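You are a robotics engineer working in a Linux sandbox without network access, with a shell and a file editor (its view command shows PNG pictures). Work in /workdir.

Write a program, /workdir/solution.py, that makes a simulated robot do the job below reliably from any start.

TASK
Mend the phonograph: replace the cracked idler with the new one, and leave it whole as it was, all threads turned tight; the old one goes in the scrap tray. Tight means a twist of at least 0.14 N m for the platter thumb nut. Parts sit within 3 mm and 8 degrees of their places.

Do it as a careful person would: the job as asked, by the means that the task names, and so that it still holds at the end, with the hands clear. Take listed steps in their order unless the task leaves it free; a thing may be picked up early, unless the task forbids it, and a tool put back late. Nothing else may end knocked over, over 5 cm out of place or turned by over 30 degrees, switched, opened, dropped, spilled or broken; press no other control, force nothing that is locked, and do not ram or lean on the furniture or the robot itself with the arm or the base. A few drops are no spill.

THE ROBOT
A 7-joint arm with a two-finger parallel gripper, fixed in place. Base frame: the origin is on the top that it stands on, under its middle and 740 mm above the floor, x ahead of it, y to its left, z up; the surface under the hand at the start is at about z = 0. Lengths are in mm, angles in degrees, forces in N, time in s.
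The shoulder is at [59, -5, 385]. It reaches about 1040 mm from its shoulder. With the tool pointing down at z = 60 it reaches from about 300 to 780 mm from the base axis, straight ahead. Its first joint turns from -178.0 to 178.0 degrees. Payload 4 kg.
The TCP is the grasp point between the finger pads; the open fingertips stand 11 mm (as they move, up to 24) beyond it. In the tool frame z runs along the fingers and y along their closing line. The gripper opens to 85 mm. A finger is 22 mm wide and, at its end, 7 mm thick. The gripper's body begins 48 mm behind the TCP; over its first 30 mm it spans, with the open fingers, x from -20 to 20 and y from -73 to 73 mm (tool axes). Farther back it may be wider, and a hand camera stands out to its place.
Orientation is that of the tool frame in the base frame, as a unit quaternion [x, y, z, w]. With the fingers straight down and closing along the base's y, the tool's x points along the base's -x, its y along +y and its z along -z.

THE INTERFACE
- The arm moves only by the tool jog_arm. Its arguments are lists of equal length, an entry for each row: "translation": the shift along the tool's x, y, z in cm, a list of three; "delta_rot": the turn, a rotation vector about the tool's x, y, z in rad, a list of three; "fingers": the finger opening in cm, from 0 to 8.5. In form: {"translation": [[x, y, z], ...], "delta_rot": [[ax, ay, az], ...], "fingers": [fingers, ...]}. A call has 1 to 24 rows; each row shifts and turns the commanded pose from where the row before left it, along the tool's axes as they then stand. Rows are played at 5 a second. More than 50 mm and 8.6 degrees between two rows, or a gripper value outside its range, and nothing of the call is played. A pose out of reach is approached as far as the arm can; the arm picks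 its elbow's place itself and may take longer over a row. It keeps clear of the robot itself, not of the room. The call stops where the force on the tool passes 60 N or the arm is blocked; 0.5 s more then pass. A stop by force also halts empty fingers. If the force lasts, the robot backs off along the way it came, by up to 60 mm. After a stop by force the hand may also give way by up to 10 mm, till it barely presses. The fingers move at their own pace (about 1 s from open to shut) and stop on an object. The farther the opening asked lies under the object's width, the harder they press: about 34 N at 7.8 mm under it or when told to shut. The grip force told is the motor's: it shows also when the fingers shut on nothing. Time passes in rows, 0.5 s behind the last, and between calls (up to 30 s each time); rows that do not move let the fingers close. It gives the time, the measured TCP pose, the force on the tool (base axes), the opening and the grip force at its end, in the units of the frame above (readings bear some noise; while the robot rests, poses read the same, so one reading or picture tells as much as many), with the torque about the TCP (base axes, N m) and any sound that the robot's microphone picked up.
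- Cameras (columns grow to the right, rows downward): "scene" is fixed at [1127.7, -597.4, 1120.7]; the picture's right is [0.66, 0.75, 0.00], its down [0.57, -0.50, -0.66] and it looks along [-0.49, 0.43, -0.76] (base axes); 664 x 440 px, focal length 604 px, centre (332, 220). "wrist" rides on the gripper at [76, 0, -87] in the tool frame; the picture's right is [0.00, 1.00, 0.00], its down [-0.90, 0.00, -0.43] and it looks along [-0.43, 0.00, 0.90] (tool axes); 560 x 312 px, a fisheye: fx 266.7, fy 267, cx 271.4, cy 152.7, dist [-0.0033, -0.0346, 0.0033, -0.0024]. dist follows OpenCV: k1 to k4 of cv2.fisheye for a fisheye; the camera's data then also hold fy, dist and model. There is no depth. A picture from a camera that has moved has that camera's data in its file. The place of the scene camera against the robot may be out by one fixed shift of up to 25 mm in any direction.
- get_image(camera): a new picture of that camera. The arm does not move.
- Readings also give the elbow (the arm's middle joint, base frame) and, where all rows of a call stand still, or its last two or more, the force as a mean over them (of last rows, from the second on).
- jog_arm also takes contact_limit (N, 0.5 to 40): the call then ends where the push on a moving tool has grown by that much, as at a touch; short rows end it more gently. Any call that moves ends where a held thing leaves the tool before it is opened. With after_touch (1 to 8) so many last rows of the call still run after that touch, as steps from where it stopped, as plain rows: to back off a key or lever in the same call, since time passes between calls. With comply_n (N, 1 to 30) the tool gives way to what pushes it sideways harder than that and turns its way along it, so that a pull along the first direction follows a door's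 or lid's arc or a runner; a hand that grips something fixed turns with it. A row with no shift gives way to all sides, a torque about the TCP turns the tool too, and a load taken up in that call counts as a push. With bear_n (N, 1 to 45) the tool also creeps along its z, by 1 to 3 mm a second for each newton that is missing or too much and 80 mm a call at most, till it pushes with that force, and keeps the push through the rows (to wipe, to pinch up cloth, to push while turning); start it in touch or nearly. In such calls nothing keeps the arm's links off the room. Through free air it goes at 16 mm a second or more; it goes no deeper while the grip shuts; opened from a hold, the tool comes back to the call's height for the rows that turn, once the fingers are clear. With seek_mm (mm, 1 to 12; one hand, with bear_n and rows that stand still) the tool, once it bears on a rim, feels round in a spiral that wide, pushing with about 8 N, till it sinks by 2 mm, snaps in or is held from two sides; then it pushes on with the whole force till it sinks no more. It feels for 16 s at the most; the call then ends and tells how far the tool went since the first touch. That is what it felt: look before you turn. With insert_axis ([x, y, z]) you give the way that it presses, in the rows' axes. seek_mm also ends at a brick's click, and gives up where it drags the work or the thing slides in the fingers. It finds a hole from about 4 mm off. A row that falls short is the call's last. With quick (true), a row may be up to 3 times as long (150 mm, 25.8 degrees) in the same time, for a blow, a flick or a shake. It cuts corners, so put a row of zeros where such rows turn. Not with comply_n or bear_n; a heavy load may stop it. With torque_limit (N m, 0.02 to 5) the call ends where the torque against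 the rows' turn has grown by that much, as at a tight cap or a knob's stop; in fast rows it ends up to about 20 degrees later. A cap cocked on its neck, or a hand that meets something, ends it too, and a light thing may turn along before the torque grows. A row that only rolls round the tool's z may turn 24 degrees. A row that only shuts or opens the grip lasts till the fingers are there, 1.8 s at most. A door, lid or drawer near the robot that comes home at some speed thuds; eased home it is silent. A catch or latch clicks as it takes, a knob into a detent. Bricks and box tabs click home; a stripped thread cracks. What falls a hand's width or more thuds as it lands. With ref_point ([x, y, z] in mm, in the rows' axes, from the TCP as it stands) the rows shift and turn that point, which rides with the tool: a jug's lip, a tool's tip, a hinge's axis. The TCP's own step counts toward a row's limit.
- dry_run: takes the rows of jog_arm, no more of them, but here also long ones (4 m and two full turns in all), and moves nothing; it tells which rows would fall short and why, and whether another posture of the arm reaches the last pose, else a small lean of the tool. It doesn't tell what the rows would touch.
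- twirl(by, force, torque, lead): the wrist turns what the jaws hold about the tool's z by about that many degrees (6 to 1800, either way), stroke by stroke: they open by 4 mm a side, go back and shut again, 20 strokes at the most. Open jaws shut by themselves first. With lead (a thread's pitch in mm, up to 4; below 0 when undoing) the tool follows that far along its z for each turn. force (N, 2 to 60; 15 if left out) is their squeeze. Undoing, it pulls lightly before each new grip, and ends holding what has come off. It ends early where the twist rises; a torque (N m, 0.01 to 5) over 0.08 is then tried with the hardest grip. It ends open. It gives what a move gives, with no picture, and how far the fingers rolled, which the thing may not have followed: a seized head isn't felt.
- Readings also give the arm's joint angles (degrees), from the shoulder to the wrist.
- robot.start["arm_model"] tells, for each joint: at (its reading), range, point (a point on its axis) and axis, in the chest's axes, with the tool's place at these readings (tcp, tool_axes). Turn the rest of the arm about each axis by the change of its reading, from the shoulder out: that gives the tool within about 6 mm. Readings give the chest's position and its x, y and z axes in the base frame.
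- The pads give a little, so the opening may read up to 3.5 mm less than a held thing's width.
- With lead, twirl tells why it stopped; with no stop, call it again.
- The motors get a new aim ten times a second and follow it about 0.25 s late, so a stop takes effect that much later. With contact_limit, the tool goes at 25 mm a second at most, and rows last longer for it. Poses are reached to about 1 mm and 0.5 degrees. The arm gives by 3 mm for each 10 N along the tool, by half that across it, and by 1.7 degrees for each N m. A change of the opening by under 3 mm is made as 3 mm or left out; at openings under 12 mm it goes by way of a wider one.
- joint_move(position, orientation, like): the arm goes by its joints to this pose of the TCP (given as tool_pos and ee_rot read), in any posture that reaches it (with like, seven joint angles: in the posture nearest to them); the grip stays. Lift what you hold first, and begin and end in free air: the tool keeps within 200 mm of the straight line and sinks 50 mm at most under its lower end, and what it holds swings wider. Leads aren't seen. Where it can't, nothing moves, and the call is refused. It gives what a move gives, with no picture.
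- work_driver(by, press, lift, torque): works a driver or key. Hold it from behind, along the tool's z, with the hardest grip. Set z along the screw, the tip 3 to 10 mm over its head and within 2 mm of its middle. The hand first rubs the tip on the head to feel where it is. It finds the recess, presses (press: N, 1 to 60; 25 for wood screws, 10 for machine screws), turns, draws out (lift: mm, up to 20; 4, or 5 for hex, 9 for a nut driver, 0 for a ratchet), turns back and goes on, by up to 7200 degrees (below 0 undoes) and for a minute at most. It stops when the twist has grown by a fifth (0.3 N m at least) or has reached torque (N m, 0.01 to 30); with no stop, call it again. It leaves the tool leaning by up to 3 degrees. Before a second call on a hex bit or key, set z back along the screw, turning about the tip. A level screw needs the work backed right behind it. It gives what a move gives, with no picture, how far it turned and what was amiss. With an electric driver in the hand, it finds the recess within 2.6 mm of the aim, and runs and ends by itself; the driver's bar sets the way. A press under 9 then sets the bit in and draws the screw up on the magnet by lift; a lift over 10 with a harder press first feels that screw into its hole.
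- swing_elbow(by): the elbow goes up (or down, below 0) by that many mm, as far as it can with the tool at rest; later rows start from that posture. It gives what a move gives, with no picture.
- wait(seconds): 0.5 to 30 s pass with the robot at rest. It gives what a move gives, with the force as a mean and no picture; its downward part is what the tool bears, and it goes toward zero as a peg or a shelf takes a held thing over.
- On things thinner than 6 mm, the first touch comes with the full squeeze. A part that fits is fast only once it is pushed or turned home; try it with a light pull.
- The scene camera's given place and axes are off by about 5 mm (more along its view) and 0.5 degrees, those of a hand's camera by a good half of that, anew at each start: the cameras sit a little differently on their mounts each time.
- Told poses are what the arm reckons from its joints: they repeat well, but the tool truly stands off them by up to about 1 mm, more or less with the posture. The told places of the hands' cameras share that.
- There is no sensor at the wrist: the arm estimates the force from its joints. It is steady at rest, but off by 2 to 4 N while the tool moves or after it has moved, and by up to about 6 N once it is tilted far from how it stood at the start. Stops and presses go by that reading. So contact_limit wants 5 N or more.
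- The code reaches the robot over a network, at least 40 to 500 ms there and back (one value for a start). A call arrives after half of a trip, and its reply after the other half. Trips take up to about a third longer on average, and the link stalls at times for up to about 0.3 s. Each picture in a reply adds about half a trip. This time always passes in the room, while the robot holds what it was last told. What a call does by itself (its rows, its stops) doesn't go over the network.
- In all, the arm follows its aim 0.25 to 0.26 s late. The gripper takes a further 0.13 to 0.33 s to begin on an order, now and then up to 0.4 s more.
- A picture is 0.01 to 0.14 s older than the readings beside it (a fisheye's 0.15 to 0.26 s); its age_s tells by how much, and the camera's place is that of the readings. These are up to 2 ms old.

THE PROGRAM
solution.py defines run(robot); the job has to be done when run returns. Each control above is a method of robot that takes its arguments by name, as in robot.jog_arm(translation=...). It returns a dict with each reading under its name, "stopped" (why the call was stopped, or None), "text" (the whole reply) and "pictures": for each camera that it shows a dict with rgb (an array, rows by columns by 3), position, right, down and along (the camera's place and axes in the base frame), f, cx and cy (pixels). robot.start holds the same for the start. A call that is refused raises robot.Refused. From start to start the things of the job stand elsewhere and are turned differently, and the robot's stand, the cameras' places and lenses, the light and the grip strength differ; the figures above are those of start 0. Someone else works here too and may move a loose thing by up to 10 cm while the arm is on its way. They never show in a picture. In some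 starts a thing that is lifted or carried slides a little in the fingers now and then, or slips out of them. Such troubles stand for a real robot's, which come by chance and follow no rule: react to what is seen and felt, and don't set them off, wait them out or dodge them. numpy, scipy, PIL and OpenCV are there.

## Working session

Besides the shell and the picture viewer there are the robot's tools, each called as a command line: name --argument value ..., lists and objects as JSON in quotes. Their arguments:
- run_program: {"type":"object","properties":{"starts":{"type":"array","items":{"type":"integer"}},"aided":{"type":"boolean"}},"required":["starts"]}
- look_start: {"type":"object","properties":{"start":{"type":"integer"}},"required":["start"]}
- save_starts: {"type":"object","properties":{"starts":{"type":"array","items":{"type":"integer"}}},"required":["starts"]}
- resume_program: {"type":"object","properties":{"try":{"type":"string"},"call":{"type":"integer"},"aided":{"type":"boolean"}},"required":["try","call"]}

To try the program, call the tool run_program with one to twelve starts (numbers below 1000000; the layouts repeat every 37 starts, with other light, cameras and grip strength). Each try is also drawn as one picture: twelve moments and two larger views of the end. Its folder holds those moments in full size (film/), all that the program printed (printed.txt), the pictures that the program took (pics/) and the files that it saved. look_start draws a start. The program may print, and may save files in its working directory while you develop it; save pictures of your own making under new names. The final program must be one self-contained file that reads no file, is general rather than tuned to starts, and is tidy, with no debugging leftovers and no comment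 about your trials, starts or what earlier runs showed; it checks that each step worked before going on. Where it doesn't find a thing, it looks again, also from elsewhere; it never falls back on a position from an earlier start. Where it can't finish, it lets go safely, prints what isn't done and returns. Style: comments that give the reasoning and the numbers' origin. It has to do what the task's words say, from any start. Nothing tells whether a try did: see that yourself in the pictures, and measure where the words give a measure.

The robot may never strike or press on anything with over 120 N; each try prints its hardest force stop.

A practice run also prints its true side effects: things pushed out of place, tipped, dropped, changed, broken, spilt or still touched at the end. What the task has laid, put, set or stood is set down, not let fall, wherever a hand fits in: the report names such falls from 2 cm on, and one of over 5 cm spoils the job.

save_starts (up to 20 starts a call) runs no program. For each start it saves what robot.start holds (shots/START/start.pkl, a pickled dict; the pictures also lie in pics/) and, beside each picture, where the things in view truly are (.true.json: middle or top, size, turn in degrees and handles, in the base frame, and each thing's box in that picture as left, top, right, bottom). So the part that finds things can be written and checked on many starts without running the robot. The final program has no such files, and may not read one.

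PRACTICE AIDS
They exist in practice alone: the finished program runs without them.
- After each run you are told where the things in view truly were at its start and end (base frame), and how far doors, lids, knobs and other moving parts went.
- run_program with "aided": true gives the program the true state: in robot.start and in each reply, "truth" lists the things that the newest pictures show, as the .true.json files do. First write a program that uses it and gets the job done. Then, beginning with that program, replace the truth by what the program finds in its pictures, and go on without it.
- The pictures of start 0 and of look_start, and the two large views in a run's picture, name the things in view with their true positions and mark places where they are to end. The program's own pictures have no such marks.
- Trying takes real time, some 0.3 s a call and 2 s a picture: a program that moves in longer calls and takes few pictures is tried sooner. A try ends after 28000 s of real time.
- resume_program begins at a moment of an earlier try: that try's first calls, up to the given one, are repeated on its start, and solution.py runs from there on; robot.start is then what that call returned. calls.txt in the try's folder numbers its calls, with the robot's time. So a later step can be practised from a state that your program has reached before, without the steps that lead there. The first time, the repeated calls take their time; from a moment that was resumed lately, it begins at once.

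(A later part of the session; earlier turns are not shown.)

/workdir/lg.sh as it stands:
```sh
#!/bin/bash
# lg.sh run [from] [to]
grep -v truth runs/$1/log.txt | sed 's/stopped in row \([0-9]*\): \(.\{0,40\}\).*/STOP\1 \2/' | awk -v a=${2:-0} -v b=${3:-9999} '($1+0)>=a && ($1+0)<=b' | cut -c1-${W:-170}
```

```bash
cd /workdir && for s in 13 28 33 30 7 21; do echo "== $s"; W=150 ./lg.sh 035_start$s 60 | grep -E "STATE|probe|height|hole|turning|TROUB|STOPPED|tipped|tip over" ; done
```

```text
== 13
108 turning place [565.0, -250.0, 0.0] -120.0 30.0
118 tip over [0.24, 0.47, 0.36] 27.7 [-3.8, 92.0, 35.2, 24.9, -3.8, 97.7, -132.3]
122 tipped [0.05, 0.0, 6.59] 27.7 [-45.9, 60.5, -10.4, 92.1, -31.7, 25.2, -76.4]
127 STATE quarter 0 thumb nut ([542.0, -265.0, 9.0], 180)
131 tip over [-0.06, 0.37, -0.24] 0.0 [-4.1, 91.7, 33.8, 25.3, -2.8, 97.3, -132.1]
131 TROUBLE the thumb nut slipped out of the fingers
179 turning place [520.0, -260.0, 0.0] -120.0 30.0
188 tip over [0.43, 0.08, -0.13] 0.0 [-1.2, 86.6, 37.1, 43.1, -6.2, 87.3, -131.2]
188 TROUBLE the cap slipped out of the fingers
201 turning place [515.0, -270.0, 0.0] -120.0 30.0
211 tip over [0.52, 0.34, -0.03] 16.0 [-0.2, 88.0, 45.7, 43.6, -14.6, 87.6, -127.3]
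214 tipped [-0.11, -0.11, 0.24] 16.0 [-48.6, 58.8, -4.8, 99.4, -50.2, 24.1, -57.9]
219 STATE quarter 0 cap ([509.0, -269.0, 8.0], 90)
223 tip over [0.12, 0.34, -0.13] 16.0 [-0.4, 88.2, 45.1, 43.0, -13.8, 88.1, -127.6]
226 tipped [0.47, 0.15, 0.44] 16.0 [-48.8, 58.8, -5.8, 99.5, -48.9, 23.1, -58.9]
231 STATE quarter 1 cap ([516.0, -273.0, 6.0], 0)
249 TROUBLE the cap slipped out of the fingers
259 turning place [655.0, -250.0, 0.0] -90.0 30.0
268 tip over [-0.21, 0.14, -0.07] 43.7 [7.5, 97.5, 48.9, 23.2, -0.4, 86.3, -114.8]
272 tipped [0.25, -0.19, 10.24] 43.7 [-38.4, 77.9, 1.2, 46.3, -35.0, 69.9, -57.6]
277 STATE quarter 0 new idler ([654.0, -251.0, 22.0], 90)
281 tip over [-0.01, 0.44, 0.13] 43.3 [7.1, 97.2, 46.1, 23.1, 2.4, 86.4, -115.3]
284 tipped [-0.05, 0.77, -0.26] 43.3 [-38.3, 78.7, -2.1, 47.0, -32.6, 67.6, -58.5]
289 STATE quarter 1 new idler ([655.0, -250.0, 6.0], 180)
309 turning place [615.0, -215.0, 0.0] 75.0 5.0
323 probe 3.8 [612.75, -217.25, 0.0] 43.3
325 idler height [613.58, -216.32, 2.32] [0.02, 0.01, 1.0]
329 tip over [-0.09, 0.44, -0.27] 43.7 [-70.6, 92.7, -54.2, 66.6, 6.7, 49.2, 106.8]
333 tipped [-0.28, -0.3, 12.14] 43.7 [-5.9, 76.8, 0.5, 48.7, 28.5, 74.5, 47.3]
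346 probe 1 [617.58, -214.25, 0.0] 11.7
352 tip over [-0.52, -0.16, -0.67] 43.3 [-70.1, 93.2, -54.7, 65.8, 6.9, 49.7, 106.6]
355 tipped [0.12, -0.29, 0.14] 43.3 [-6.7, 77.6, 0.4, 49.5, 29.5, 72.8, 46.7]
368 probe 3.18 [615.33, -213.75, 0.0] 43.3
370 idler height [616.54, -215.16, 0.37] [0.02, 0.02, 1.0]
372 STATE set right new idler ([616.0, -214.0, 6.0], 0)
== 28
108 turning place [290.0, 295.0, 0.0] 75.0 30.0
118 tip over [0.31, 0.61, -0.04] 27.5 [-20.7, 87.6, -55.7, 112.9, 48.8, 27.8, 74.1]
122 tipped [0.09, -0.56, 5.19] 27.5 [63.6, 56.2, -8.2, 109.5, 46.4, 37.2, 15.0]
127 STATE quarter 0 thumb nut ([277.0, 313.0, 9.0], 180)
131 tip over [-0.09, -0.09, -0.14] 0.0 [-18.9, 84.9, -52.2, 113.0, 40.8, 24.9, 81.3]
131 TROUBLE the thumb nut slipped out of the fingers
178 turning place [665.0, -115.0, 0.0] -105.0 30.0
188 tip over [-0.08, 0.04, -0.13] 16.0 [12.6, 93.6, 37.4, 20.0, -0.6, 93.1, -121.4]
191 tipped [0.28, 0.24, 0.74] 16.0 [-25.3, 67.3, -3.4, 70.9, -28.6, 44.9, -70.7]
196 STATE quarter 0 cap ([663.0, -116.0, 8.0], 90)
200 tip over [-0.18, 0.14, 0.17] 15.6 [12.2, 93.6, 35.5, 19.6, 1.3, 93.4, -121.9]
203 tipped [0.07, 0.15, 0.14] 15.6 [-26.8, 67.7, -6.7, 70.7, -24.6, 44.0, -73.5]
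208 STATE quarter 1 cap ([666.0, -118.0, 6.0], 180)
250 turning place [665.0, -115.0, 0.0] -105.0 30.0
264 probe 1.58 [665.0, -116.5, 0.0] 16.0
266 hole 0.64
270 tip over [0.58, -0.03, 0.37] 16.0 [8.4, 92.6, 8.8, 19.5, 27.8, 94.4, -127.0]
273 tipped [0.23, 0.06, -0.56] 16.0 [-38.6, 72.0, -31.3, 70.6, 10.0, 41.5, -95.3]
286 probe 1 [666.5, -124.0, 0.0] 10.9
292 tip over [0.68, 0.07, -0.03] 16.0 [6.1, 92.8, -2.2, 19.5, 38.9, 94.9, -128.5]
295 tipped [0.23, -0.02, -0.06] 16.0 [-42.2, 74.8, -39.5, 69.5, 21.8, 43.4, -102.8]
308 probe 2.12 [666.5, -127.0, 0.0] 15.6
310 hole 0.0
312 STATE set right cap ([667.0, -127.0, 6.0], 0)
319 turning place [665.0, -125.0, 0.0] -105.0 30.0
328 tip over [-0.12, -0.28, -0.33] 16.0 [5.2, 93.6, -7.4, 17.9, 43.7, 96.6, -129.5]
331 tipped [-0.3, -0.26, -0.76] 16.0 [-44.3, 76.1, -43.6, 70.1, 28.0, 44.0, -106.9]
336 STATE quarter 0 cap ([669.0, -128.0, 8.0], 90)
340 tip over [0.18, 0.02, -0.83] 15.6 [5.3, 94.1, -7.9, 17.0, 44.4, 97.1, -129.1]
343 tipped [-0.14, 0.06, -0.76] 15.6 [-43.9, 76.3, -43.9, 69.6, 28.5, 44.7, -108.0]
348 STATE quarter 1 cap ([662.0, -130.0, 6.0], 180)
390 turning place [660.0, -130.0, 0.0] -105.0 30.0
404 probe 1.31 [660.0, -130.0, 0.0] 15.6
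406 hole 0.59
410 tip over [-0.44, -0.43, -0.23] 15.6 [4.2, 91.9, -9.6, 22.4, 45.9, 94.9, -131.7]
413 tipped [-0.0, 0.08, -0.76] 15.6 [-46.1, 77.1, -46.6, 70.7, 32.3, 45.0, -110.0]
426 probe 1 [661.5, -139.0, 0.0] 10.9
432 tip over [0.16, -0.13, -0.23] 16.0 [1.9, 92.9, -20.4, 21.3, 56.8, 96.6, -132.0]
435 tipped [0.64, 0.12, -0.56] 16.0 [-48.3, 80.3, -53.6, 69.0, 41.0, 49.0, -114.1]
448 probe 2.86 [660.0, -145.0, 0.0] 16.0
450 hole 0.0
452 STATE set right cap ([661.0, -145.0, 6.0], 0)
459 turning place [605.0, -155.0, 0.0] -105.0 -4.19
469 tip over [-0.23, -0.33, -0.07] 44.0 [1.7, 93.2, -19.1, 30.4, 59.6, 100.5, -141.3]
473 tipped [0.09, -0.06, 10.74] 44.0 [-64.2, 84.3, -61.8, 81.6, 45.4, 44.2, -113.5]
478 STATE quarter 0 new idler ([607.0, -157.0, 22.0], 90)
482 tip over [0.27, -0.23, 0.23] 43.5 [1.2, 93.3, -21.2, 30.4, 61.5, 101.0, -141.7]
485 tipped [0.18, 1.02, -0.66] 43.5 [-62.3, 85.3, -61.1, 81.3, 46.1, 42.5, -114.7]
490 STATE quarter 1 new idler []
510 turning place [605.0, -155.0, 0.0] -105.0 -4.19
525 probe 3.19 [605.5, -154.5, 0.0] 43.2
527 idler height [605.1, -154.65, 2.29] [0.01, 0.02, 1.0]
531 tip over [0.43, -0.08, -0.27] 43.2 [-1.2, 95.5, -35.1, 29.1, 75.0, 105.2, -143.0]
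535 tipped [0.15, 0.39, 11.34] 43.2 [-66.7, 91.9, -74.1, 80.8, 60.1, 53.2, -121.4]
548 probe 1 [608.5, -153.33, 0.0] 11.6
554 tip over [-0.17, -0.15, 0.43] 43.5 [-0.9, 95.8, -35.4, 28.4, 75.6, 105.3, -142.3]
557 tipped [0.04, 0.3, -0.66] 43.5 [-64.5, 92.9, -73.5, 80.5, 62.0, 51.4, -123.9]
570 probe 2.88 [609.0, -152.83, 0.0] 43.5
572 idler height [608.38, -152.76, 0.46] [0.02, 0.02, 1.0]
574 STATE set right new idler ([609.0, -153.0, 6.0], 0)
== 33
108 turning place [670.0, -255.0, 0.0] -90.0 30.0
117 tip over [0.3, 0.48, 0.36] 27.5 [3.1, 90.7, 33.0, 28.0, 8.7, 79.7, -113.4]
121 tipped [0.33, -0.33, 6.99] 27.5 [-36.0, 76.6, -5.1, 45.3, -19.8, 64.6, -68.5]
126 STATE quarter 0 thumb nut ([662.0, -278.0, 9.0], 180)
130 tip over [0.1, 0.28, -0.44] 0.0 [2.9, 90.9, 32.5, 27.8, 9.3, 79.9, -113.7]
130 TROUBLE the thumb nut slipped out of the fingers
176 turning place [645.0, -295.0, 0.0] -90.0 30.0
185 tip over [-0.14, 0.66, -0.13] 0.0 [1.2, 90.5, 39.8, 31.4, 1.5, 77.9, -111.9]
185 TROUBLE the cap slipped out of the fingers
198 turning place [640.0, -315.0, 0.0] -90.0 30.0
208 tip over [0.06, 0.29, -0.33] 16.0 [-0.2, 92.2, 45.9, 28.6, -4.6, 79.6, -110.3]
211 tipped [-0.11, -0.27, -0.36] 16.0 [-38.0, 76.6, 7.2, 46.1, -32.8, 66.1, -62.6]
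216 STATE quarter 0 cap ([636.0, -318.0, 8.0], 90)
220 tip over [-0.04, 0.39, 0.17] 16.0 [-0.6, 91.3, 43.0, 29.6, -2.0, 78.7, -110.5]
223 tipped [0.09, -0.4, 0.84] 16.0 [-38.6, 76.6, 4.7, 45.8, -29.9, 65.8, -64.1]
228 STATE quarter 1 cap ([639.0, -319.0, 6.0], 0)
271 turning place [640.0, -320.0, 0.0] -90.0 30.0
286 probe 3.42 [640.0, -318.5, 0.0] 16.0
288 hole 0.0
290 STATE set right cap ([641.0, -318.0, 6.0], 0)
297 turning place [610.0, -250.0, 0.0] -90.0 -5.0
307 tip over [-0.12, 0.14, 0.13] 43.9 [3.4, 87.7, 13.4, 42.7, 35.6, 79.7, -130.5]
311 tipped [-0.02, -0.01, 9.34] 43.9 [-56.3, 78.7, -37.1, 59.3, 6.2, 57.5, -74.3]
316 STATE quarter 0 new idler ([611.0, -251.0, 22.0], 90)
320 tip over [-0.52, -0.16, -0.27] 43.2 [2.8, 87.5, 11.5, 43.1, 37.7, 79.8, -131.6]
324 tipped [-0.83, 0.54, 14.44] 43.2 [-55.9, 78.4, -38.8, 60.6, 7.9, 56.6, -76.4]
329 STATE quarter 1 new idler ([611.0, -250.0, 6.0], 180)
349 turning place [610.0, -250.0, 0.0] -90.0 -5.0
363 probe 3.52 [610.5, -249.5, 0.0] 43.5
365 idler height [610.45, -249.91, 1.94] [0.0, 0.02, 1.0]
369 tip over [-0.31, 0.21, -0.57] 43.2 [0.8, 87.4, 5.2, 42.7, 43.8, 81.6, -133.3]
373 tipped [-0.31, -0.44, 10.84] 43.2 [-58.5, 80.4, -43.5, 59.6, 14.1, 57.6, -78.9]
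386 probe 1 [608.0, -255.67, 0.0] 11.6
393 tip over [0.59, -0.22, 5.03] 43.2 [-2.8, 86.9, -4.2, 43.5, 53.3, 84.3, -135.9]
397 tipped [-1.72, -0.73, 8.64] 43.2 [-59.8, 83.0, -50.4, 59.6, 22.7, 58.8, -84.2]
410 probe 2.93 [608.5, -255.17, 0.0] 43.5
412 idler height [608.97, -253.93, -0.28] [-0.0, 0.02, 1.0]
414 STATE set right new idler ([609.0, -254.0, 6.0], 0)
== 30
108 turning place [645.0, -190.0, 0.0] -105.0 10.0
117 tip over [-0.07, -0.02, -0.14] 27.3 [5.1, 92.4, 30.4, 22.5, 6.5, 91.5, -123.4]
121 tipped [0.24, 0.53, 5.99] 27.3 [-36.2, 67.3, -11.3, 71.4, -18.7, 43.0, -77.1]
126 STATE quarter 0 thumb nut ([631.0, -208.0, 9.0], 180)
130 tip over [-0.07, 0.38, -0.54] 0.0 [4.5, 92.7, 28.6, 21.3, 8.2, 92.4, -123.6]
130 TROUBLE the thumb nut slipped out of the fingers
174 turning place [310.0, -270.0, 0.0] -120.0 30.0
183 tip over [-0.17, 0.45, 0.17] 16.1 [-2.7, 75.8, 38.4, 87.7, -11.3, 60.8, -131.1]
186 tipped [0.42, 0.38, -0.26] 16.1 [-90.1, 60.4, -28.4, 128.0, -14.0, -5.8, -77.7]
191 STATE quarter 0 cap ([309.0, -272.0, 8.0], 90)
195 tip over [0.33, 0.05, 0.37] 16.1 [-8.3, 72.7, 28.4, 87.1, -0.3, 60.2, -140.2]
198 tipped [0.96, 0.57, -0.56] 16.1 [-88.5, 60.0, -26.7, 128.3, 3.0, -6.4, -95.3]
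203 STATE quarter 1 cap ([309.0, -270.0, 6.0], 180)
223 turning place [310.0, -270.0, 0.0] -120.0 30.0
238 probe 5.68 [311.5, -270.0, 0.0] 16.1
240 hole 0.73
244 tip over [-0.14, -0.9, -0.33] 16.1 [-21.5, 69.6, 5.7, 86.5, 23.3, 63.6, -159.7]
247 tipped [0.65, -0.87, -0.16] 16.1 [-84.7, 58.1, -21.4, 128.2, 39.8, -7.7, -133.4]
260 probe 1.2 [302.5, -268.5, 0.0] 10.9
266 tip over [0.06, -0.5, 0.27] 16.1 [-23.8, 68.8, 2.5, 88.6, 26.7, 62.9, -162.8]
269 tipped [0.19, -0.08, 0.44] 16.1 [-85.8, 58.1, -21.6, 129.1, 35.8, -7.9, -128.8]
282 probe 6.52 [299.5, -270.0, 0.0] 16.1
284 hole -0.0
286 STATE set right cap ([299.0, -269.0, 6.0], 0)
293 turning place [310.0, -270.0, 0.0] -120.0 30.0
303 tip over [0.12, 0.24, -0.23] 15.6 [-20.2, 69.4, 8.4, 87.1, 20.5, 62.3, -157.4]
306 tipped [-0.29, -0.43, 0.24] 15.6 [-85.6, 58.3, -22.2, 128.2, 35.3, -7.0, -128.3]
311 STATE quarter 0 cap ([305.0, -277.0, 8.0], 90)
315 tip over [-0.58, -0.26, 0.07] 16.1 [-22.4, 69.5, 4.6, 86.7, 24.3, 63.9, -160.6]
318 tipped [-0.35, -0.64, -0.06] 16.1 [-85.6, 58.4, -22.3, 128.3, 34.6, -7.5, -127.8]
323 STATE quarter 1 cap ([304.0, -271.0, 6.0], 180)
343 turning place [310.0, -270.0, 0.0] -120.0 30.0
358 probe 4.38 [311.5, -270.0, 0.0] 16.1
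360 hole 0.75
364 tip over [0.46, 0.7, 0.17] 16.1 [-22.1, 69.5, 4.5, 86.4, 24.2, 64.1, -160.5]
367 tipped [0.05, -0.07, -0.06] 16.1 [-85.6, 58.5, -22.4, 128.3, 34.0, -7.3, -127.2]
380 probe 1.46 [304.0, -273.0, 0.0] 10.9
386 tip over [0.66, 0.0, 0.37] 16.1 [-23.6, 69.1, 3.2, 87.7, 26.3, 63.4, -162.3]
389 tipped [0.19, 0.12, -0.16] 16.1 [-86.6, 58.4, -22.7, 128.1, 34.1, -6.5, -126.7]
402 probe 6.94 [302.5, -273.0, 0.0] 16.1
404 hole -0.0
406 STATE set right cap ([301.0, -273.0, 6.0], 0)
414 turning place [640.0, -250.0, 0.0] -75.0 20.31
424 tip over [-0.41, 0.43, -0.67] 43.7 [-6.9, 84.0, -19.0, 57.9, 77.7, 79.1, -142.1]
428 tipped [-0.42, -0.68, 10.84] 43.7 [-49.0, 92.3, -62.0, 29.7, 34.0, 84.5, -70.3]
433 STATE quarter 0 new idler ([643.0, -252.0, 22.0], 90)
437 tip over [-0.31, 0.13, -0.57] 43.2 [-6.1, 83.9, -17.1, 57.5, 75.8, 78.4, -141.4]
440 tipped [-0.03, 0.39, -0.76] 43.2 [-49.6, 92.5, -62.5, 34.3, 35.0, 80.6, -72.4]
445 STATE quarter 1 new idler ([639.0, -252.0, 6.0], 180)
465 turning place [600.0, -235.0, 0.0] -90.0 -5.86
481 probe 3.41 [600.5, -234.5, 0.0] 0.0
483 TROUBLE the new idler does not come to stand upright
== 7
108 turning place [620.0, -250.0, 0.0] -105.0 30.0
118 tip over [0.21, 0.86, -0.04] 27.5 [-1.5, 92.2, 27.3, 22.6, 9.6, 91.9, -124.3]
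122 tipped [-0.81, -0.05, 6.29] 27.5 [-43.8, 67.4, -14.1, 72.1, -14.9, 41.9, -79.5]
127 STATE quarter 0 thumb nut ([605.0, -269.0, 9.0], 180)
131 tip over [0.51, 0.16, 0.46] 0.0 [-1.5, 91.6, 26.0, 23.7, 10.8, 90.9, -124.4]
131 TROUBLE the thumb nut slipped out of the fingers
180 turning place [575.0, -270.0, 0.0] -105.0 30.0
189 tip over [-0.64, 0.57, -0.23] 16.0 [0.9, 86.5, 32.9, 40.9, 3.5, 81.3, -124.5]
192 tipped [0.59, -0.73, -0.06] 16.0 [-48.3, 65.3, -12.4, 79.7, -20.0, 37.5, -73.2]
197 STATE quarter 0 cap ([571.0, -273.0, 8.0], 90)
201 tip over [-0.44, 0.47, -0.83] 16.0 [0.3, 86.0, 30.1, 41.4, 6.4, 80.7, -125.5]
204 tipped [-0.08, 0.27, -0.26] 16.0 [-49.1, 65.5, -14.6, 79.8, -16.3, 36.7, -76.6]
209 STATE quarter 1 cap ([570.0, -276.0, 6.0], 180)
229 turning place [570.0, -270.0, 0.0] -105.0 30.0
244 probe 7.5 [571.5, -270.0, 0.0] 16.0
246 hole 1.11
250 tip over [-0.15, 0.06, -0.23] 16.0 [-0.9, 85.1, 25.8, 42.1, 10.7, 80.7, -127.3]
253 tipped [0.15, -0.41, 0.14] 16.0 [-51.6, 65.8, -18.4, 80.7, -10.7, 35.3, -80.5]
266 probe 1.65 [564.0, -273.0, 0.0] 10.9
272 tip over [-0.05, -0.54, 0.07] 16.0 [-3.7, 83.2, 16.8, 45.0, 19.9, 79.6, -131.6]
275 tipped [-0.12, -0.11, -0.46] 16.0 [-56.2, 67.4, -25.8, 81.0, 1.2, 35.0, -88.3]
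288 probe 12.26 [558.0, -276.0, 0.0] 15.7
290 hole -0.0
292 STATE set right cap ([559.0, -277.0, 6.0], 0)
299 turning place [560.0, -270.0, 0.0] -120.0 30.0
309 tip over [-0.35, 0.12, 0.07] 15.7 [-11.0, 92.6, 10.0, 19.6, 20.2, 101.1, -137.1]
312 tipped [-0.2, 0.37, -0.26] 15.7 [-59.4, 65.8, -29.6, 90.5, 10.5, 22.5, -110.4]
317 STATE quarter 0 cap ([561.0, -274.0, 8.0], 90)
321 tip over [-0.05, 0.92, -0.53] 16.0 [-11.2, 92.5, 6.8, 20.0, 23.6, 101.0, -137.9]
324 tipped [0.02, 0.05, -0.36] 16.0 [-60.3, 66.6, -31.9, 90.4, 16.2, 22.8, -115.6]
329 STATE quarter 1 cap ([557.0, -272.0, 6.0], 180)
349 turning place [555.0, -270.0, 0.0] -120.0 30.0
364 probe 6.71 [555.0, -270.0, 0.0] 15.7
366 hole 0.84
370 tip over [0.11, -0.54, -0.03] 15.7 [-16.1, 92.5, -22.0, 22.8, 51.0, 103.1, -144.4]
373 tipped [-0.39, -0.09, -0.36] 15.7 [-69.6, 73.8, -49.2, 91.2, 52.3, 30.5, -143.1]
386 probe 1.13 [552.0, -276.0, 0.0] 10.9
392 tip over [-0.39, -0.44, -0.33] 15.7 [-18.1, 92.9, -30.2, 24.0, 59.0, 103.9, -145.7]
395 tipped [0.44, 0.2, -1.36] 15.7 [-72.2, 77.4, -55.2, 90.3, 60.0, 35.5, -147.4]
408 probe 10.16 [543.0, -282.0, 0.0] 16.0
410 hole -0.0
412 STATE set right cap ([543.0, -282.0, 6.0], 0)
419 turning place [495.0, -255.0, 0.0] -120.0 -2.8
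429 tip over [-0.22, 0.59, -0.57] 44.0 [-16.0, 92.1, -21.7, 34.3, 52.5, 105.5, -153.5]
433 tipped [0.07, -0.22, 10.84] 44.0 [-83.7, 75.7, -51.9, 104.9, 58.8, 20.0, -143.5]
438 STATE quarter 0 new idler ([494.0, -255.0, 22.0], 90)
442 tip over [0.18, 0.19, 0.03] 43.2 [-15.0, 91.3, -17.2, 34.9, 48.3, 103.9, -152.5]
445 tipped [0.17, 0.28, 0.14] 43.2 [-79.9, 75.3, -48.3, 103.6, 53.6, 16.7, -140.0]
450 STATE quarter 1 new idler ([496.0, -255.0, 6.0], 180)
470 TROUBLE the new idler slipped out of the fingers
== 21
108 turning place [600.0, -105.0, 0.0] -120.0 30.0
118 tip over [0.17, 0.09, -0.44] 27.6 [14.4, 89.3, 36.9, 33.9, -5.8, 92.3, -131.6]
122 tipped [-0.18, 0.4, 5.39] 27.6 [-31.2, 59.8, -10.6, 95.1, -34.3, 23.3, -73.3]
127 STATE quarter 0 thumb nut ([585.0, -123.0, 9.0], 180)
131 tip over [0.47, 0.39, 0.36] 0.0 [13.8, 89.2, 34.9, 33.3, -3.9, 92.8, -132.0]
131 TROUBLE the thumb nut slipped out of the fingers
176 turning place [525.0, -130.0, 0.0] -120.0 30.0
185 tip over [-0.32, -0.01, -0.33] 16.0 [19.1, 83.0, 40.5, 59.1, -10.1, 78.4, -129.8]
188 tipped [-0.05, -0.23, -0.56] 16.0 [-44.5, 58.9, -18.4, 108.4, -36.4, 11.9, -64.8]
193 STATE quarter 0 cap ([521.0, -133.0, 8.0], 90)
197 tip over [-0.32, 0.09, -0.23] 16.0 [17.6, 81.7, 36.5, 59.4, -6.3, 77.6, -131.5]
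200 tipped [0.19, 0.35, 0.24] 16.0 [-45.2, 59.2, -20.3, 108.3, -28.7, 11.0, -72.3]
205 STATE quarter 1 cap ([521.0, -134.0, 6.0], 180)
225 turning place [520.0, -135.0, 0.0] -120.0 30.0
240 probe 5.93 [521.5, -135.0, 0.0] 15.6
242 hole 1.19
246 tip over [-0.75, -0.14, 0.17] 15.6 [20.2, 83.9, 45.0, 60.2, -14.9, 78.3, -126.5]
249 tipped [-0.06, 0.11, -0.06] 15.6 [-42.0, 57.8, -14.1, 108.8, -47.5, 14.0, -55.3]
262 probe 1.88 [521.5, -139.5, 0.0] 10.8
268 tip over [0.25, -0.04, 0.27] 15.6 [18.6, 82.9, 41.5, 60.1, -10.9, 77.5, -128.7]
271 tipped [-0.24, -0.19, -0.36] 15.6 [-44.5, 58.7, -17.1, 108.0, -38.6, 13.2, -62.9]
284 probe 10.65 [520.0, -141.0, 0.0] 16.0
286 hole 0.0
288 STATE set right cap ([521.0, -141.0, 6.0], 0)
295 turning place [520.0, -140.0, 0.0] -120.0 30.0
305 tip over [-0.23, 0.04, -0.43] 16.0 [17.4, 82.1, 39.0, 60.3, -8.7, 77.2, -130.2]
308 tipped [0.14, 0.11, -0.06] 16.0 [-46.2, 58.9, -18.9, 108.4, -33.3, 11.9, -67.5]
313 STATE quarter 0 cap ([517.0, -144.0, 8.0], 90)
317 tip over [-0.13, 0.44, 0.07] 16.0 [16.0, 81.2, 35.2, 60.1, -5.0, 77.0, -132.4]
320 tipped [0.24, 0.43, -0.16] 16.0 [-47.3, 59.4, -21.1, 108.1, -24.2, 11.3, -76.3]
325 STATE quarter 1 cap ([517.0, -144.0, 6.0], 180)
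345 turning place [520.0, -145.0, 0.0] -120.0 30.0
360 probe 7.77 [521.5, -143.5, 0.0] 15.6
362 hole 0.95
366 tip over [0.12, 0.5, -0.33] 15.6 [17.1, 82.5, 39.7, 59.4, -9.7, 77.8, -130.0]
369 tipped [0.16, -0.32, -0.16] 15.6 [-45.3, 58.6, -17.7, 108.0, -35.5, 12.6, -66.3]
382 probe 1.56 [521.5, -154.0, 0.0] 11.2
388 tip over [0.52, 0.3, -0.53] 16.0 [13.6, 81.1, 32.9, 58.8, -2.3, 77.3, -133.4]
391 tipped [0.05, 0.01, 0.94] 16.0 [-48.6, 59.5, -21.3, 107.2, -22.0, 11.8, -77.8]
404 probe 6.85 [517.0, -158.5, 0.0] 16.0
406 hole -0.0
408 STATE set right cap ([518.0, -159.0, 6.0], 0)
415 turning place [445.0, -160.0, 0.0] -120.0 23.82
425 tip over [0.03, 0.01, 0.03] 43.6 [13.7, 83.0, 29.7, 65.0, 2.6, 79.9, -141.0]
429 tipped [-0.01, 0.21, 10.04] 43.6 [-75.1, 66.6, -36.3, 120.3, -0.5, 1.3, -83.8]
434 STATE quarter 0 new idler ([448.0, -164.0, 22.0], 90)
438 tip over [0.23, 0.11, 0.03] 43.6 [11.9, 82.0, 25.2, 65.2, 7.1, 79.9, -143.9]
441 tipped [0.69, 0.19, -0.56] 43.2 [-71.9, 68.0, -35.7, 119.4, 3.4, -0.6, -89.7]
446 STATE quarter 1 new idler ([447.0, -161.0, 6.0], 180)
466 turning place [445.0, -160.0, 0.0] -120.0 23.82
481 probe 3.64 [445.5, -159.5, 0.0] 44.0
483 idler height [444.6, -160.52, 2.29] [0.01, 0.01, 1.0]
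487 tip over [-0.03, -0.27, -0.07] 44.0 [-3.5, 80.6, -7.7, 64.5, 36.7, 87.3, -163.4]
491 tipped [0.12, 0.53, 10.24] 44.0 [-75.4, 66.9, -37.4, 120.2, 41.8, 1.9, -126.6]
504 probe 1 [444.83, -156.5, 0.0] 11.6
510 tip over [0.23, 0.53, -0.27] 43.6 [-4.8, 80.9, -10.8, 64.3, 38.8, 88.7, -165.2]
513 tipped [0.39, 0.6, 0.04] 43.6 [-71.3, 67.7, -34.8, 120.0, 41.7, -1.7, -128.3]
526 probe 3.54 [445.33, -156.0, 0.0] 43.6
528 idler height [444.72, -156.61, 0.19] [0.01, 0.01, 1.0]
530 STATE set right new idler ([446.0, -156.0, 6.0], 0)
```

```bash
cd /workdir && cat src/d_find.py
```

```text
# ----------------------------------------------------------------- the things
# Each spot_* function scores a level view for its thing: about 1 where the thing
# stands alone, under 0.5 elsewhere.  The radii are those of the things, with a gap
# where a slanting view shows their sides.

def off_table(rgb):
    return ramp(warmth(rgb), -0.28, -0.16)


def brass(rgb):
    return ramp(warmth(rgb), 0.15, 0.4)


def yellow(rgb):
    return ramp(yellowness(rgb), 0.17, 0.25) * ramp(warmth(rgb), 0.1, 0.2)


def spot_deck(rgb, step):
    """The platter's mat, an evenly dark disc on the cream plate, with the deck's red
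    case round it; the robot's dark foot has no red near."""
    light = lightness(rgb)
    mat = ring_mean(light, 45, 72, step)
    spread = np.sqrt(np.maximum(ring_mean(light ** 2, 45, 72, step) - mat ** 2, 0))
    red = ring_mean(ramp(redness(rgb), 0.3, 0.5), 90, 190, step)
    return ((ring_mean(light, 86, 100, step) - mat - 1.5 * spread) / 0.7
            + 0.5 * ramp(np.nan_to_num(red), 0, 0.02) - 0.25)


def spot_platter(rgb, step):
    return ring_mean(off_table(rgb), 40, 83, step) - ring_mean(off_table(rgb), 88, 108, step)


def spot_nut(rgb, step):
    return ring_mean(brass(rgb), 0, 11, step) - 1.5 * ring_mean(brass(rgb), 24, 32, step)


def spot_cap(rgb, step):
    return (ring_mean(off_table(rgb) - brass(rgb), 0, 6, step)
            - 1.5 * ring_mean(off_table(rgb), 15, 22, step))


def spot_new_idler(rgb, step):
    """Black and steel but for its bush, with a tyre darker than the table round it."""
    island = (ring_mean(off_table(rgb) - brass(rgb), 9, 19, step)
              - ring_mean(off_table(rgb), 32, 40, step))
    tyre = ring_mean(lightness(rgb), 30, 38, step) - ring_mean(lightness(rgb), 17, 23, step)
    return 0.65 * island + 0.35 * ramp(tyre, 0.1, 0.35)


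def spot_old_idler(rgb, step):
    brown = ramp(redness(rgb), 0.06, 0.16) * (1 - yellow(rgb))
    return ring_mean(brown, 10, 17, step) - ring_mean(brown, 28, 36, step)


def spot_tray(rgb, step):
    """A yellow 120 x 100 rectangle at any turn.  Cells out of sight count for nothing,
    so the edges that do show fix its place.  Its floor may glare nearly white."""
    tray = np.maximum(yellow(rgb), glare(rgb))
    votes = np.nan_to_num(2 * tray - 1).astype(np.float32)
    cells = grid((0, 0), 80, step, 0)[..., :2]
    shapes = [ramp(60 - abs(cells @ unit(yaw)), -2, 2) * ramp(50 - abs(cells @ unit(yaw + 90)), -2, 2)
              for yaw in range(0, 180, 10)]
    covered = np.max([cv2.filter2D(votes, -1, s / s.sum()) for s in shapes], axis=0)
    return 1.1 * covered - 2 * ring_mean(np.nan_to_num(tray), 90, 105, step)


def sheen(rgb):
    """Sets bare steel off from the table whether it mirrors the sky or the hand."""
    return warmth(rgb) + 0.5 * lightness(rgb)


@dataclass(frozen=True)
class Thing:
    """Sizes in mm, measured in pictures and by touch.  Heights count from its foot."""
    name: str
    radius: float
    height: float
    spot: object
    level: float           # the height at which `spot` looks
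    rims: tuple = ()
    mark: Mark = None
    width: float = 0.0     # where the fingers take it
    tips: float = 2.3      # how high the fingertips then stay


MAT = Rim(79.5, 32, darkness, (0, 120))
DECK = Thing("deck", 175, 130, spot_deck, 95, (Rim(MAT.radius, 95, darkness, MAT.arc),))
TRAY = Thing("scrap tray", 80, 22, spot_tray, 14)
PLATTER = Thing("platter", 85, 48, spot_platter, 32, (MAT,), width=38, tips=34.5)
NUT = Thing("thumb nut", 14, 17, spot_nut, 14,
            (Rim(12.7, 14.8, warmth, (100, 180)), Rim(13.3, 0.5, warmth, (0, 80))),
            Mark(goldness, 13, 9, 16.5, 0.27), width=28)
CAP = Thing("cap", 8, 11, spot_cap, 10, (Rim(8, 10.3, sheen),),
            Mark(blueness, 10.3, 5, 11, 0.03, plain=3), width=16)
# The idlers' rims and marks lie between face and tyre; their bushes stand 2.5 mm higher.
NEW_IDLER = Thing("new idler", 22, 12, spot_new_idler, 9, (Rim(16.3, 9.4, lightness),),
                  Mark(lightness, 10, 12, 19, 0.25), width=44)
OLD_IDLER = Thing("cracked idler", 22, 12, spot_old_idler, 9, (Rim(16, 10, warmth),),
                  Mark(warmth, 9, 12, 19, 0.2), width=44)

# The height of each part's foot in the whole phonograph.
SEAT = {DECK: 0.0, PLATTER: 63.0, NUT: 111.0, OLD_IDLER: 63.0, NEW_IDLER: 63.0, CAP: 75.0}
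# How much higher it stands when it is set on top of its pin.
ON_TOP = {PLATTER: 55.5, NUT: 11.0, OLD_IDLER: 19.5, NEW_IDLER: 19.5, CAP: 8.0}


def spot(view, thing, near, within, allowed=None):
    """The best score for a thing within that distance of `near`, and its foot there."""
    step = float(np.clip(thing.radius / 12, 1.5, 4))
    points = grid(near, within + thing.radius + 25, step, near[2] + thing.level)
    score = np.nan_to_num(thing.spot(view.colours(points), step))
    score *= np.linalg.norm(points[..., :2] - near[:2], axis=-1) <= within
    if allowed:
        score *= allowed(points)
    score = ndimage.gaussian_filter(np.maximum(score, 0), 0.7)
    best = np.unravel_index(score.argmax(), score.shape)
    return score[best], at(points[best], near[2])


def mat_colour(views, spindle):
    points = grid(spindle, 70, 4, SEAT[PLATTER] + MAT.height)
    radius = np.linalg.norm(points[..., :2] - spindle[:2], axis=-1)
    return np.nanmedian([view.colours(points)[(radius > 45) & (radius < 70)] for view in views], axis=(0, 1))


def fallen_platter(views, near, mat_light):
    """The foot and axis of the platter however it lies, or None: a circle is fitted to
    the lines of sight that graze the mat, which is the largest patch of dark grey."""
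    points, eyes, rays = grid(near, 260, 2, 70), [np.zeros((0, 3))], [np.zeros((0, 3))]
    for view in views:
        rgb = cv2.GaussianBlur(view.colours(points), (3, 3), 0)
        grey = (abs(warmth(rgb)) < 0.17) & (abs(redness(rgb)) < 0.12) & (lightness(rgb) < mat_light + 0.4)
        patches, count = ndimage.label(ndimage.binary_opening(grey, np.ones((7, 7))))
        if count:
            mat = patches == 1 + np.bincount(patches.ravel())[1:].argmax()
            hull = cv2.fillConvexPoly(np.uint8(mat), cv2.convexHull(cv2.findNonZero(np.uint8(mat))), 1)
            in_sight = ndimage.minimum_filter(np.isfinite(rgb[..., 0]), 13, mode="constant")
            rays.append(points[mat & in_sight & ~ndimage.binary_erosion(hull)] - view.position)
            eyes.append(np.tile(view.position, (len(rays[-1]), 1)))
    eyes, rays = np.concatenate(eyes), np.concatenate(rays)
    if len(rays) < 200:
        return None
    middle, axis = np.median(eyes + rays, axis=0), UP
    for scale in (20, 5, 1.5):
        middle, axis, spokes = fit_circle(eyes, rays, MAT.radius, middle, axis, scale)
    fitting = spokes[abs(np.linalg.norm(spokes, axis=1) - MAT.radius) < 3]
    sectors = np.unique(np.degrees(np.arctan2(fitting[:, 1], fitting[:, 0])) // 15)
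    log("fallen platter", middle, axis, len(fitting) / len(rays), len(sectors))  # DEV
    if len(fitting) < 0.6 * len(rays) or len(sectors) < 16 or not 20 < middle[2] < 180:
        return None
    return middle - MAT.height * axis, axis


def idler_pose(views, part, foot):
    """The foot and axis of an idler seen near `foot`, from its rim in several views."""
    rim, axis = part.rims[0], UP
    for window in (7, 4, 2.5, 2):
        eyes, rays, middle = [], [], foot + rim.height * axis
        for view in views:
            normals, offsets = rim.edges(view, foot, window, axis)
            rays.extend((middle + normals * (rim.radius + offsets)[:, None] - view.position)[np.isfinite(offsets)])
            eyes.extend([view.position] * (len(rays) - len(eyes)))
        if len(rays) < 60:
            break
        middle, axis, _ = fit_circle(np.array(eyes), np.array(rays), rim.radius, middle, axis, window / 4)
        foot = middle - rim.height * axis
    return foot, axis


def upside_down(views, part, foot):
    """Turned over, the idler stands on its bush, with its face 2.5 mm higher.  The nut
    and the cap show their 5 mm holes, 0.65 darker at least; their tops vary by 0.1."""
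    if part is NEW_IDLER:
        log("idler height", *idler_pose(views, part, foot))  # DEV
        return idler_pose(views, part, foot)[0][2] > foot[2] + 1.2
    points = grid(foot, 12, 0.5, foot[2] + part.height)
    light = overlay(views, lightness, points)
    depth = np.nan_to_num(ring_mean(light, 4.5, 6, 0.5) - ring_mean(light, 0, 2, 0.5))
    log("hole", depth[np.linalg.norm(points[..., :2] - foot[:2], axis=-1) < part.radius / 4].max())  # DEV
    return depth[np.linalg.norm(points[..., :2] - foot[:2], axis=-1) < part.radius / 4].max() > 0.35


def calibrate(views, spindle):
    """Fit the hand camera's mount to the mat's edge as seen from several heights and
    sides.  Returns the mount, the spindle's place and the share of the edge that fits."""
    level = SEAT[PLATTER] + MAT.height
    # How far off the mount may be (mm, rad), the place (free) and the mat's radius.
    spread = np.r_[4, 4, 8, 0.008, 0.008, 0.008, 1e3, 1e3, 0.5]
    start = values = np.r_[np.zeros(6), spindle[:2], MAT.radius]
    for window in (14, 5, 2.5):
        foot, rays, looked = at(values[6:8], SEAT[PLATTER]), [], 0
        for view in views:
            view.set_mount(values[:6])
            normals, offsets = MAT.edges(view, foot, window)
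            edge = at(foot, level) + normals * (MAT.radius + offsets)[:, None]
            rays.append((edge[np.isfinite(offsets)] - view.position) @ view.axes.T)
            looked += len(offsets)

        def misfit(x):
            gaps = []
            for view, own in zip(views, rays):
                view.set_mount(x[:6])
                ways = own @ view.axes
                edge = view.position + ways * (level - view.position[2]) / ways[:, 2:]
                gaps.append(np.linalg.norm(edge[:, :2] - x[6:8], axis=1) - x[8])
            return np.concatenate([(x - start) / spread, *gaps])

        fit = optimize.least_squares(misfit, values, loss="soft_l1", f_scale=0.3,
                                     x_scale=np.minimum(spread, 4))
        values = fit.x
    return values[:6], values[6:8], np.sum(np.abs(fit.fun[9:]) < 1) / max(looked, 1)


class Room:
    """A height map of the table: bare top, low things, the deck, and all the rest,
    which counts as tall: the leaflet, the robot's stand, and what lies off the table."""

    STEP, LOW, PLATE, TALL = 5.0, 22.0, 58.0, 300.0
    # The deck as boxes in mm from the spindle, x towards the tonearm (middle, half sizes,
    # top): its case, the motor's shaft with the idler's stud, the spindle, the tonearm.
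    BOXES = (((30, 0), (138, 106), PLATE), ((-40, -35), (12, 20), 83),
             ((0, 0), (6, 6), 119), ((126, 0), (18, 90), 122))

    def __init__(self, views, places):
        self.places = places
        self.points = grid((400, 0), 900, self.STEP, 0)
        # One clear sight of the top is enough: in other views something may hide it.
        bare = np.any([cv2.blur((warmth(v.colours(self.points)) < -0.22) * 1.0, (3, 3)) > 0.6
                       for v in views], axis=0)

        def misfit(yaw):
            """The deck is turned the way that leaves bare top round it and none within it."""
            outside = self.beyond(self.BOXES[0], yaw)
            return 2 * bare[outside < 0].mean() - bare[(outside > 15) & (outside < 40)].mean()

        self.yaw = min(range(0, 360, 2), key=misfit)
        outside = self.beyond(self.BOXES[0], self.yaw)
        # Seen from aside, the deck hides up to 45 mm of the top round it.
        rest = ~bare & (outside > 45)
        if TRAY in places:
            rest &= self.distance(places[TRAY]) > TRAY.radius + 5
        tall = ndimage.minimum_filter(rest, 13, mode="nearest")
        tall = ndimage.binary_dilation(tall, np.ones((3, 3)), 10, rest)
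        self.deck = np.max([box[2] * (self.beyond(box, self.yaw) < 0) for box in self.BOXES], axis=0)
        self.fixed = np.select([self.deck > 0, tall, ~bare], [self.deck, self.TALL, self.LOW], 0.0)
        self.top = (outside > 0) & ~ndimage.minimum_filter(tall, 5)
        self.leeway = ndimage.distance_transform_edt(~tall) * self.STEP

    def beyond(self, box, yaw):
        offsets = (self.points[..., :2] - self.places[DECK][:2]) @ np.c_[unit(yaw), unit(yaw + 90)]
        return np.max(np.abs(offsets - box[0]) - box[1], axis=-1)

    def distance(self, place):
        return np.linalg.norm(self.points[..., :2] - place[:2], axis=-1)

    def read(self, values, points):
        cells = np.rint((points[..., :2] - self.points[0, 0, :2]) / self.STEP).astype(int)
        cells = np.clip(cells, 0, len(values) - 1)
        return values[cells[..., 0], cells[..., 1]]

    def on_table(self, points):
        return self.read(self.top, points)

    def hides(self, eye, points):
        """Whether the deck's case or its tonearm stands in a line of sight."""
        return np.any([(points[..., 2] < z) & (self.read(self.deck, points + (eye - points) * share) >= z)
                       for z in (self.PLATE - 1, 105, 120)
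                       for share in [(z - points[..., 2:]) / (eye[2] - points[..., 2:])]], axis=0)

    def open_side(self, eye):
        """The air beside the table from where a camera overlooks it: no wall stands there."""
        return ~np.any([self.read(self.leeway > 20, self.points + share * (eye - self.points))
                        for share in np.linspace(0, 1, 50)], axis=0)

    def heights(self, without=None):
        """The map with the loose things at their present places, one of them left out."""
        heights = self.fixed.copy()
        if without in self.places:
            heights[(self.distance(self.places[without]) < without.radius + 12) & (heights <= self.LOW)] = 0
        for thing, foot in self.places.items():
            if thing not in (without, DECK):
                distance = self.distance(foot)
                tops = np.where((thing is PLATTER) & (distance > PLATTER.width / 2 + 3), MAT.height, thing.height)
                heights = np.maximum(heights, (foot[2] + tops) * (distance < thing.radius))
        return heights

    def highest(self, heights, radius):
        """For each cell, the highest thing on the table within that distance."""
        cells = 2 * int(radius / self.STEP + 0.5) + 1
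        return cv2.dilate(np.where(heights < self.TALL, heights, 0),
                          cv2.getStructuringElement(cv2.MORPH_ELLIPSE, (cells, cells)))
```

```bash
cd /workdir && W=190 ./lg.sh 035_start13 231 250 | grep -vE "^[0-9]+ (jog|get)" | cut -c1-190; echo; W=190 ./lg.sh 035_start7 450 471 | cut -c1-190; ls runs/035_start13 | head -20
```

```text
231 STATE quarter 1 cap ([516.0, -273.0, 6.0], 0)
231 == upset t= 473.3
244 marks cap 7.98 [514.5, -273.0, 0.0] 1.12 [298.5, -288.0, 32.0] 0.25 [495.0, 87.0, 58.0] 0.12 [427.5, -70.5, 75.0]
244 found cap 7.98 [514.5, -273.0, 0.0] [0.0, 0.0, 1.0]
249 salvage cap [514.5, -273.0, 0.0] [0.0, 0.0, 1.0] 120.0 -12 -12.0 short 0.01 0.0
249 TROUBLE the cap slipped out of the fingers
249 == trouble t= 510.9

450 STATE quarter 1 new idler ([496.0, -255.0, 6.0], 180)
450 == upset t= 851.8
463 marks new idler 3.42 [495.5, -253.0, 0.0] 0.18 [756.75, -280.5, 32.0] 0.08 [371.75, -184.25, 58.0] 0.0 [127.0, -528.0, 63.0]
463 found new idler 3.42 [495.5, -253.0, 0.0] [0.0, 0.0, 1.0]
470 salvage new idler [495.5, -253.0, 0.0] [0.0, 0.0, 1.0] -45.0 45 45.0 short 17.19 0.0
470 TROUBLE the new idler slipped out of the fingers
470 == trouble t= 888.2
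calls.txt
film
film.png
log.txt
pics
printed.txt
room.png
solution.py
state_131.bin
state_188.bin
state_231.bin
state_249.bin
state_289.bin
state_35.bin
trace.txt
view_10.bin
view_102.bin
view_104.bin
view_107.bin
view_12.bin
```

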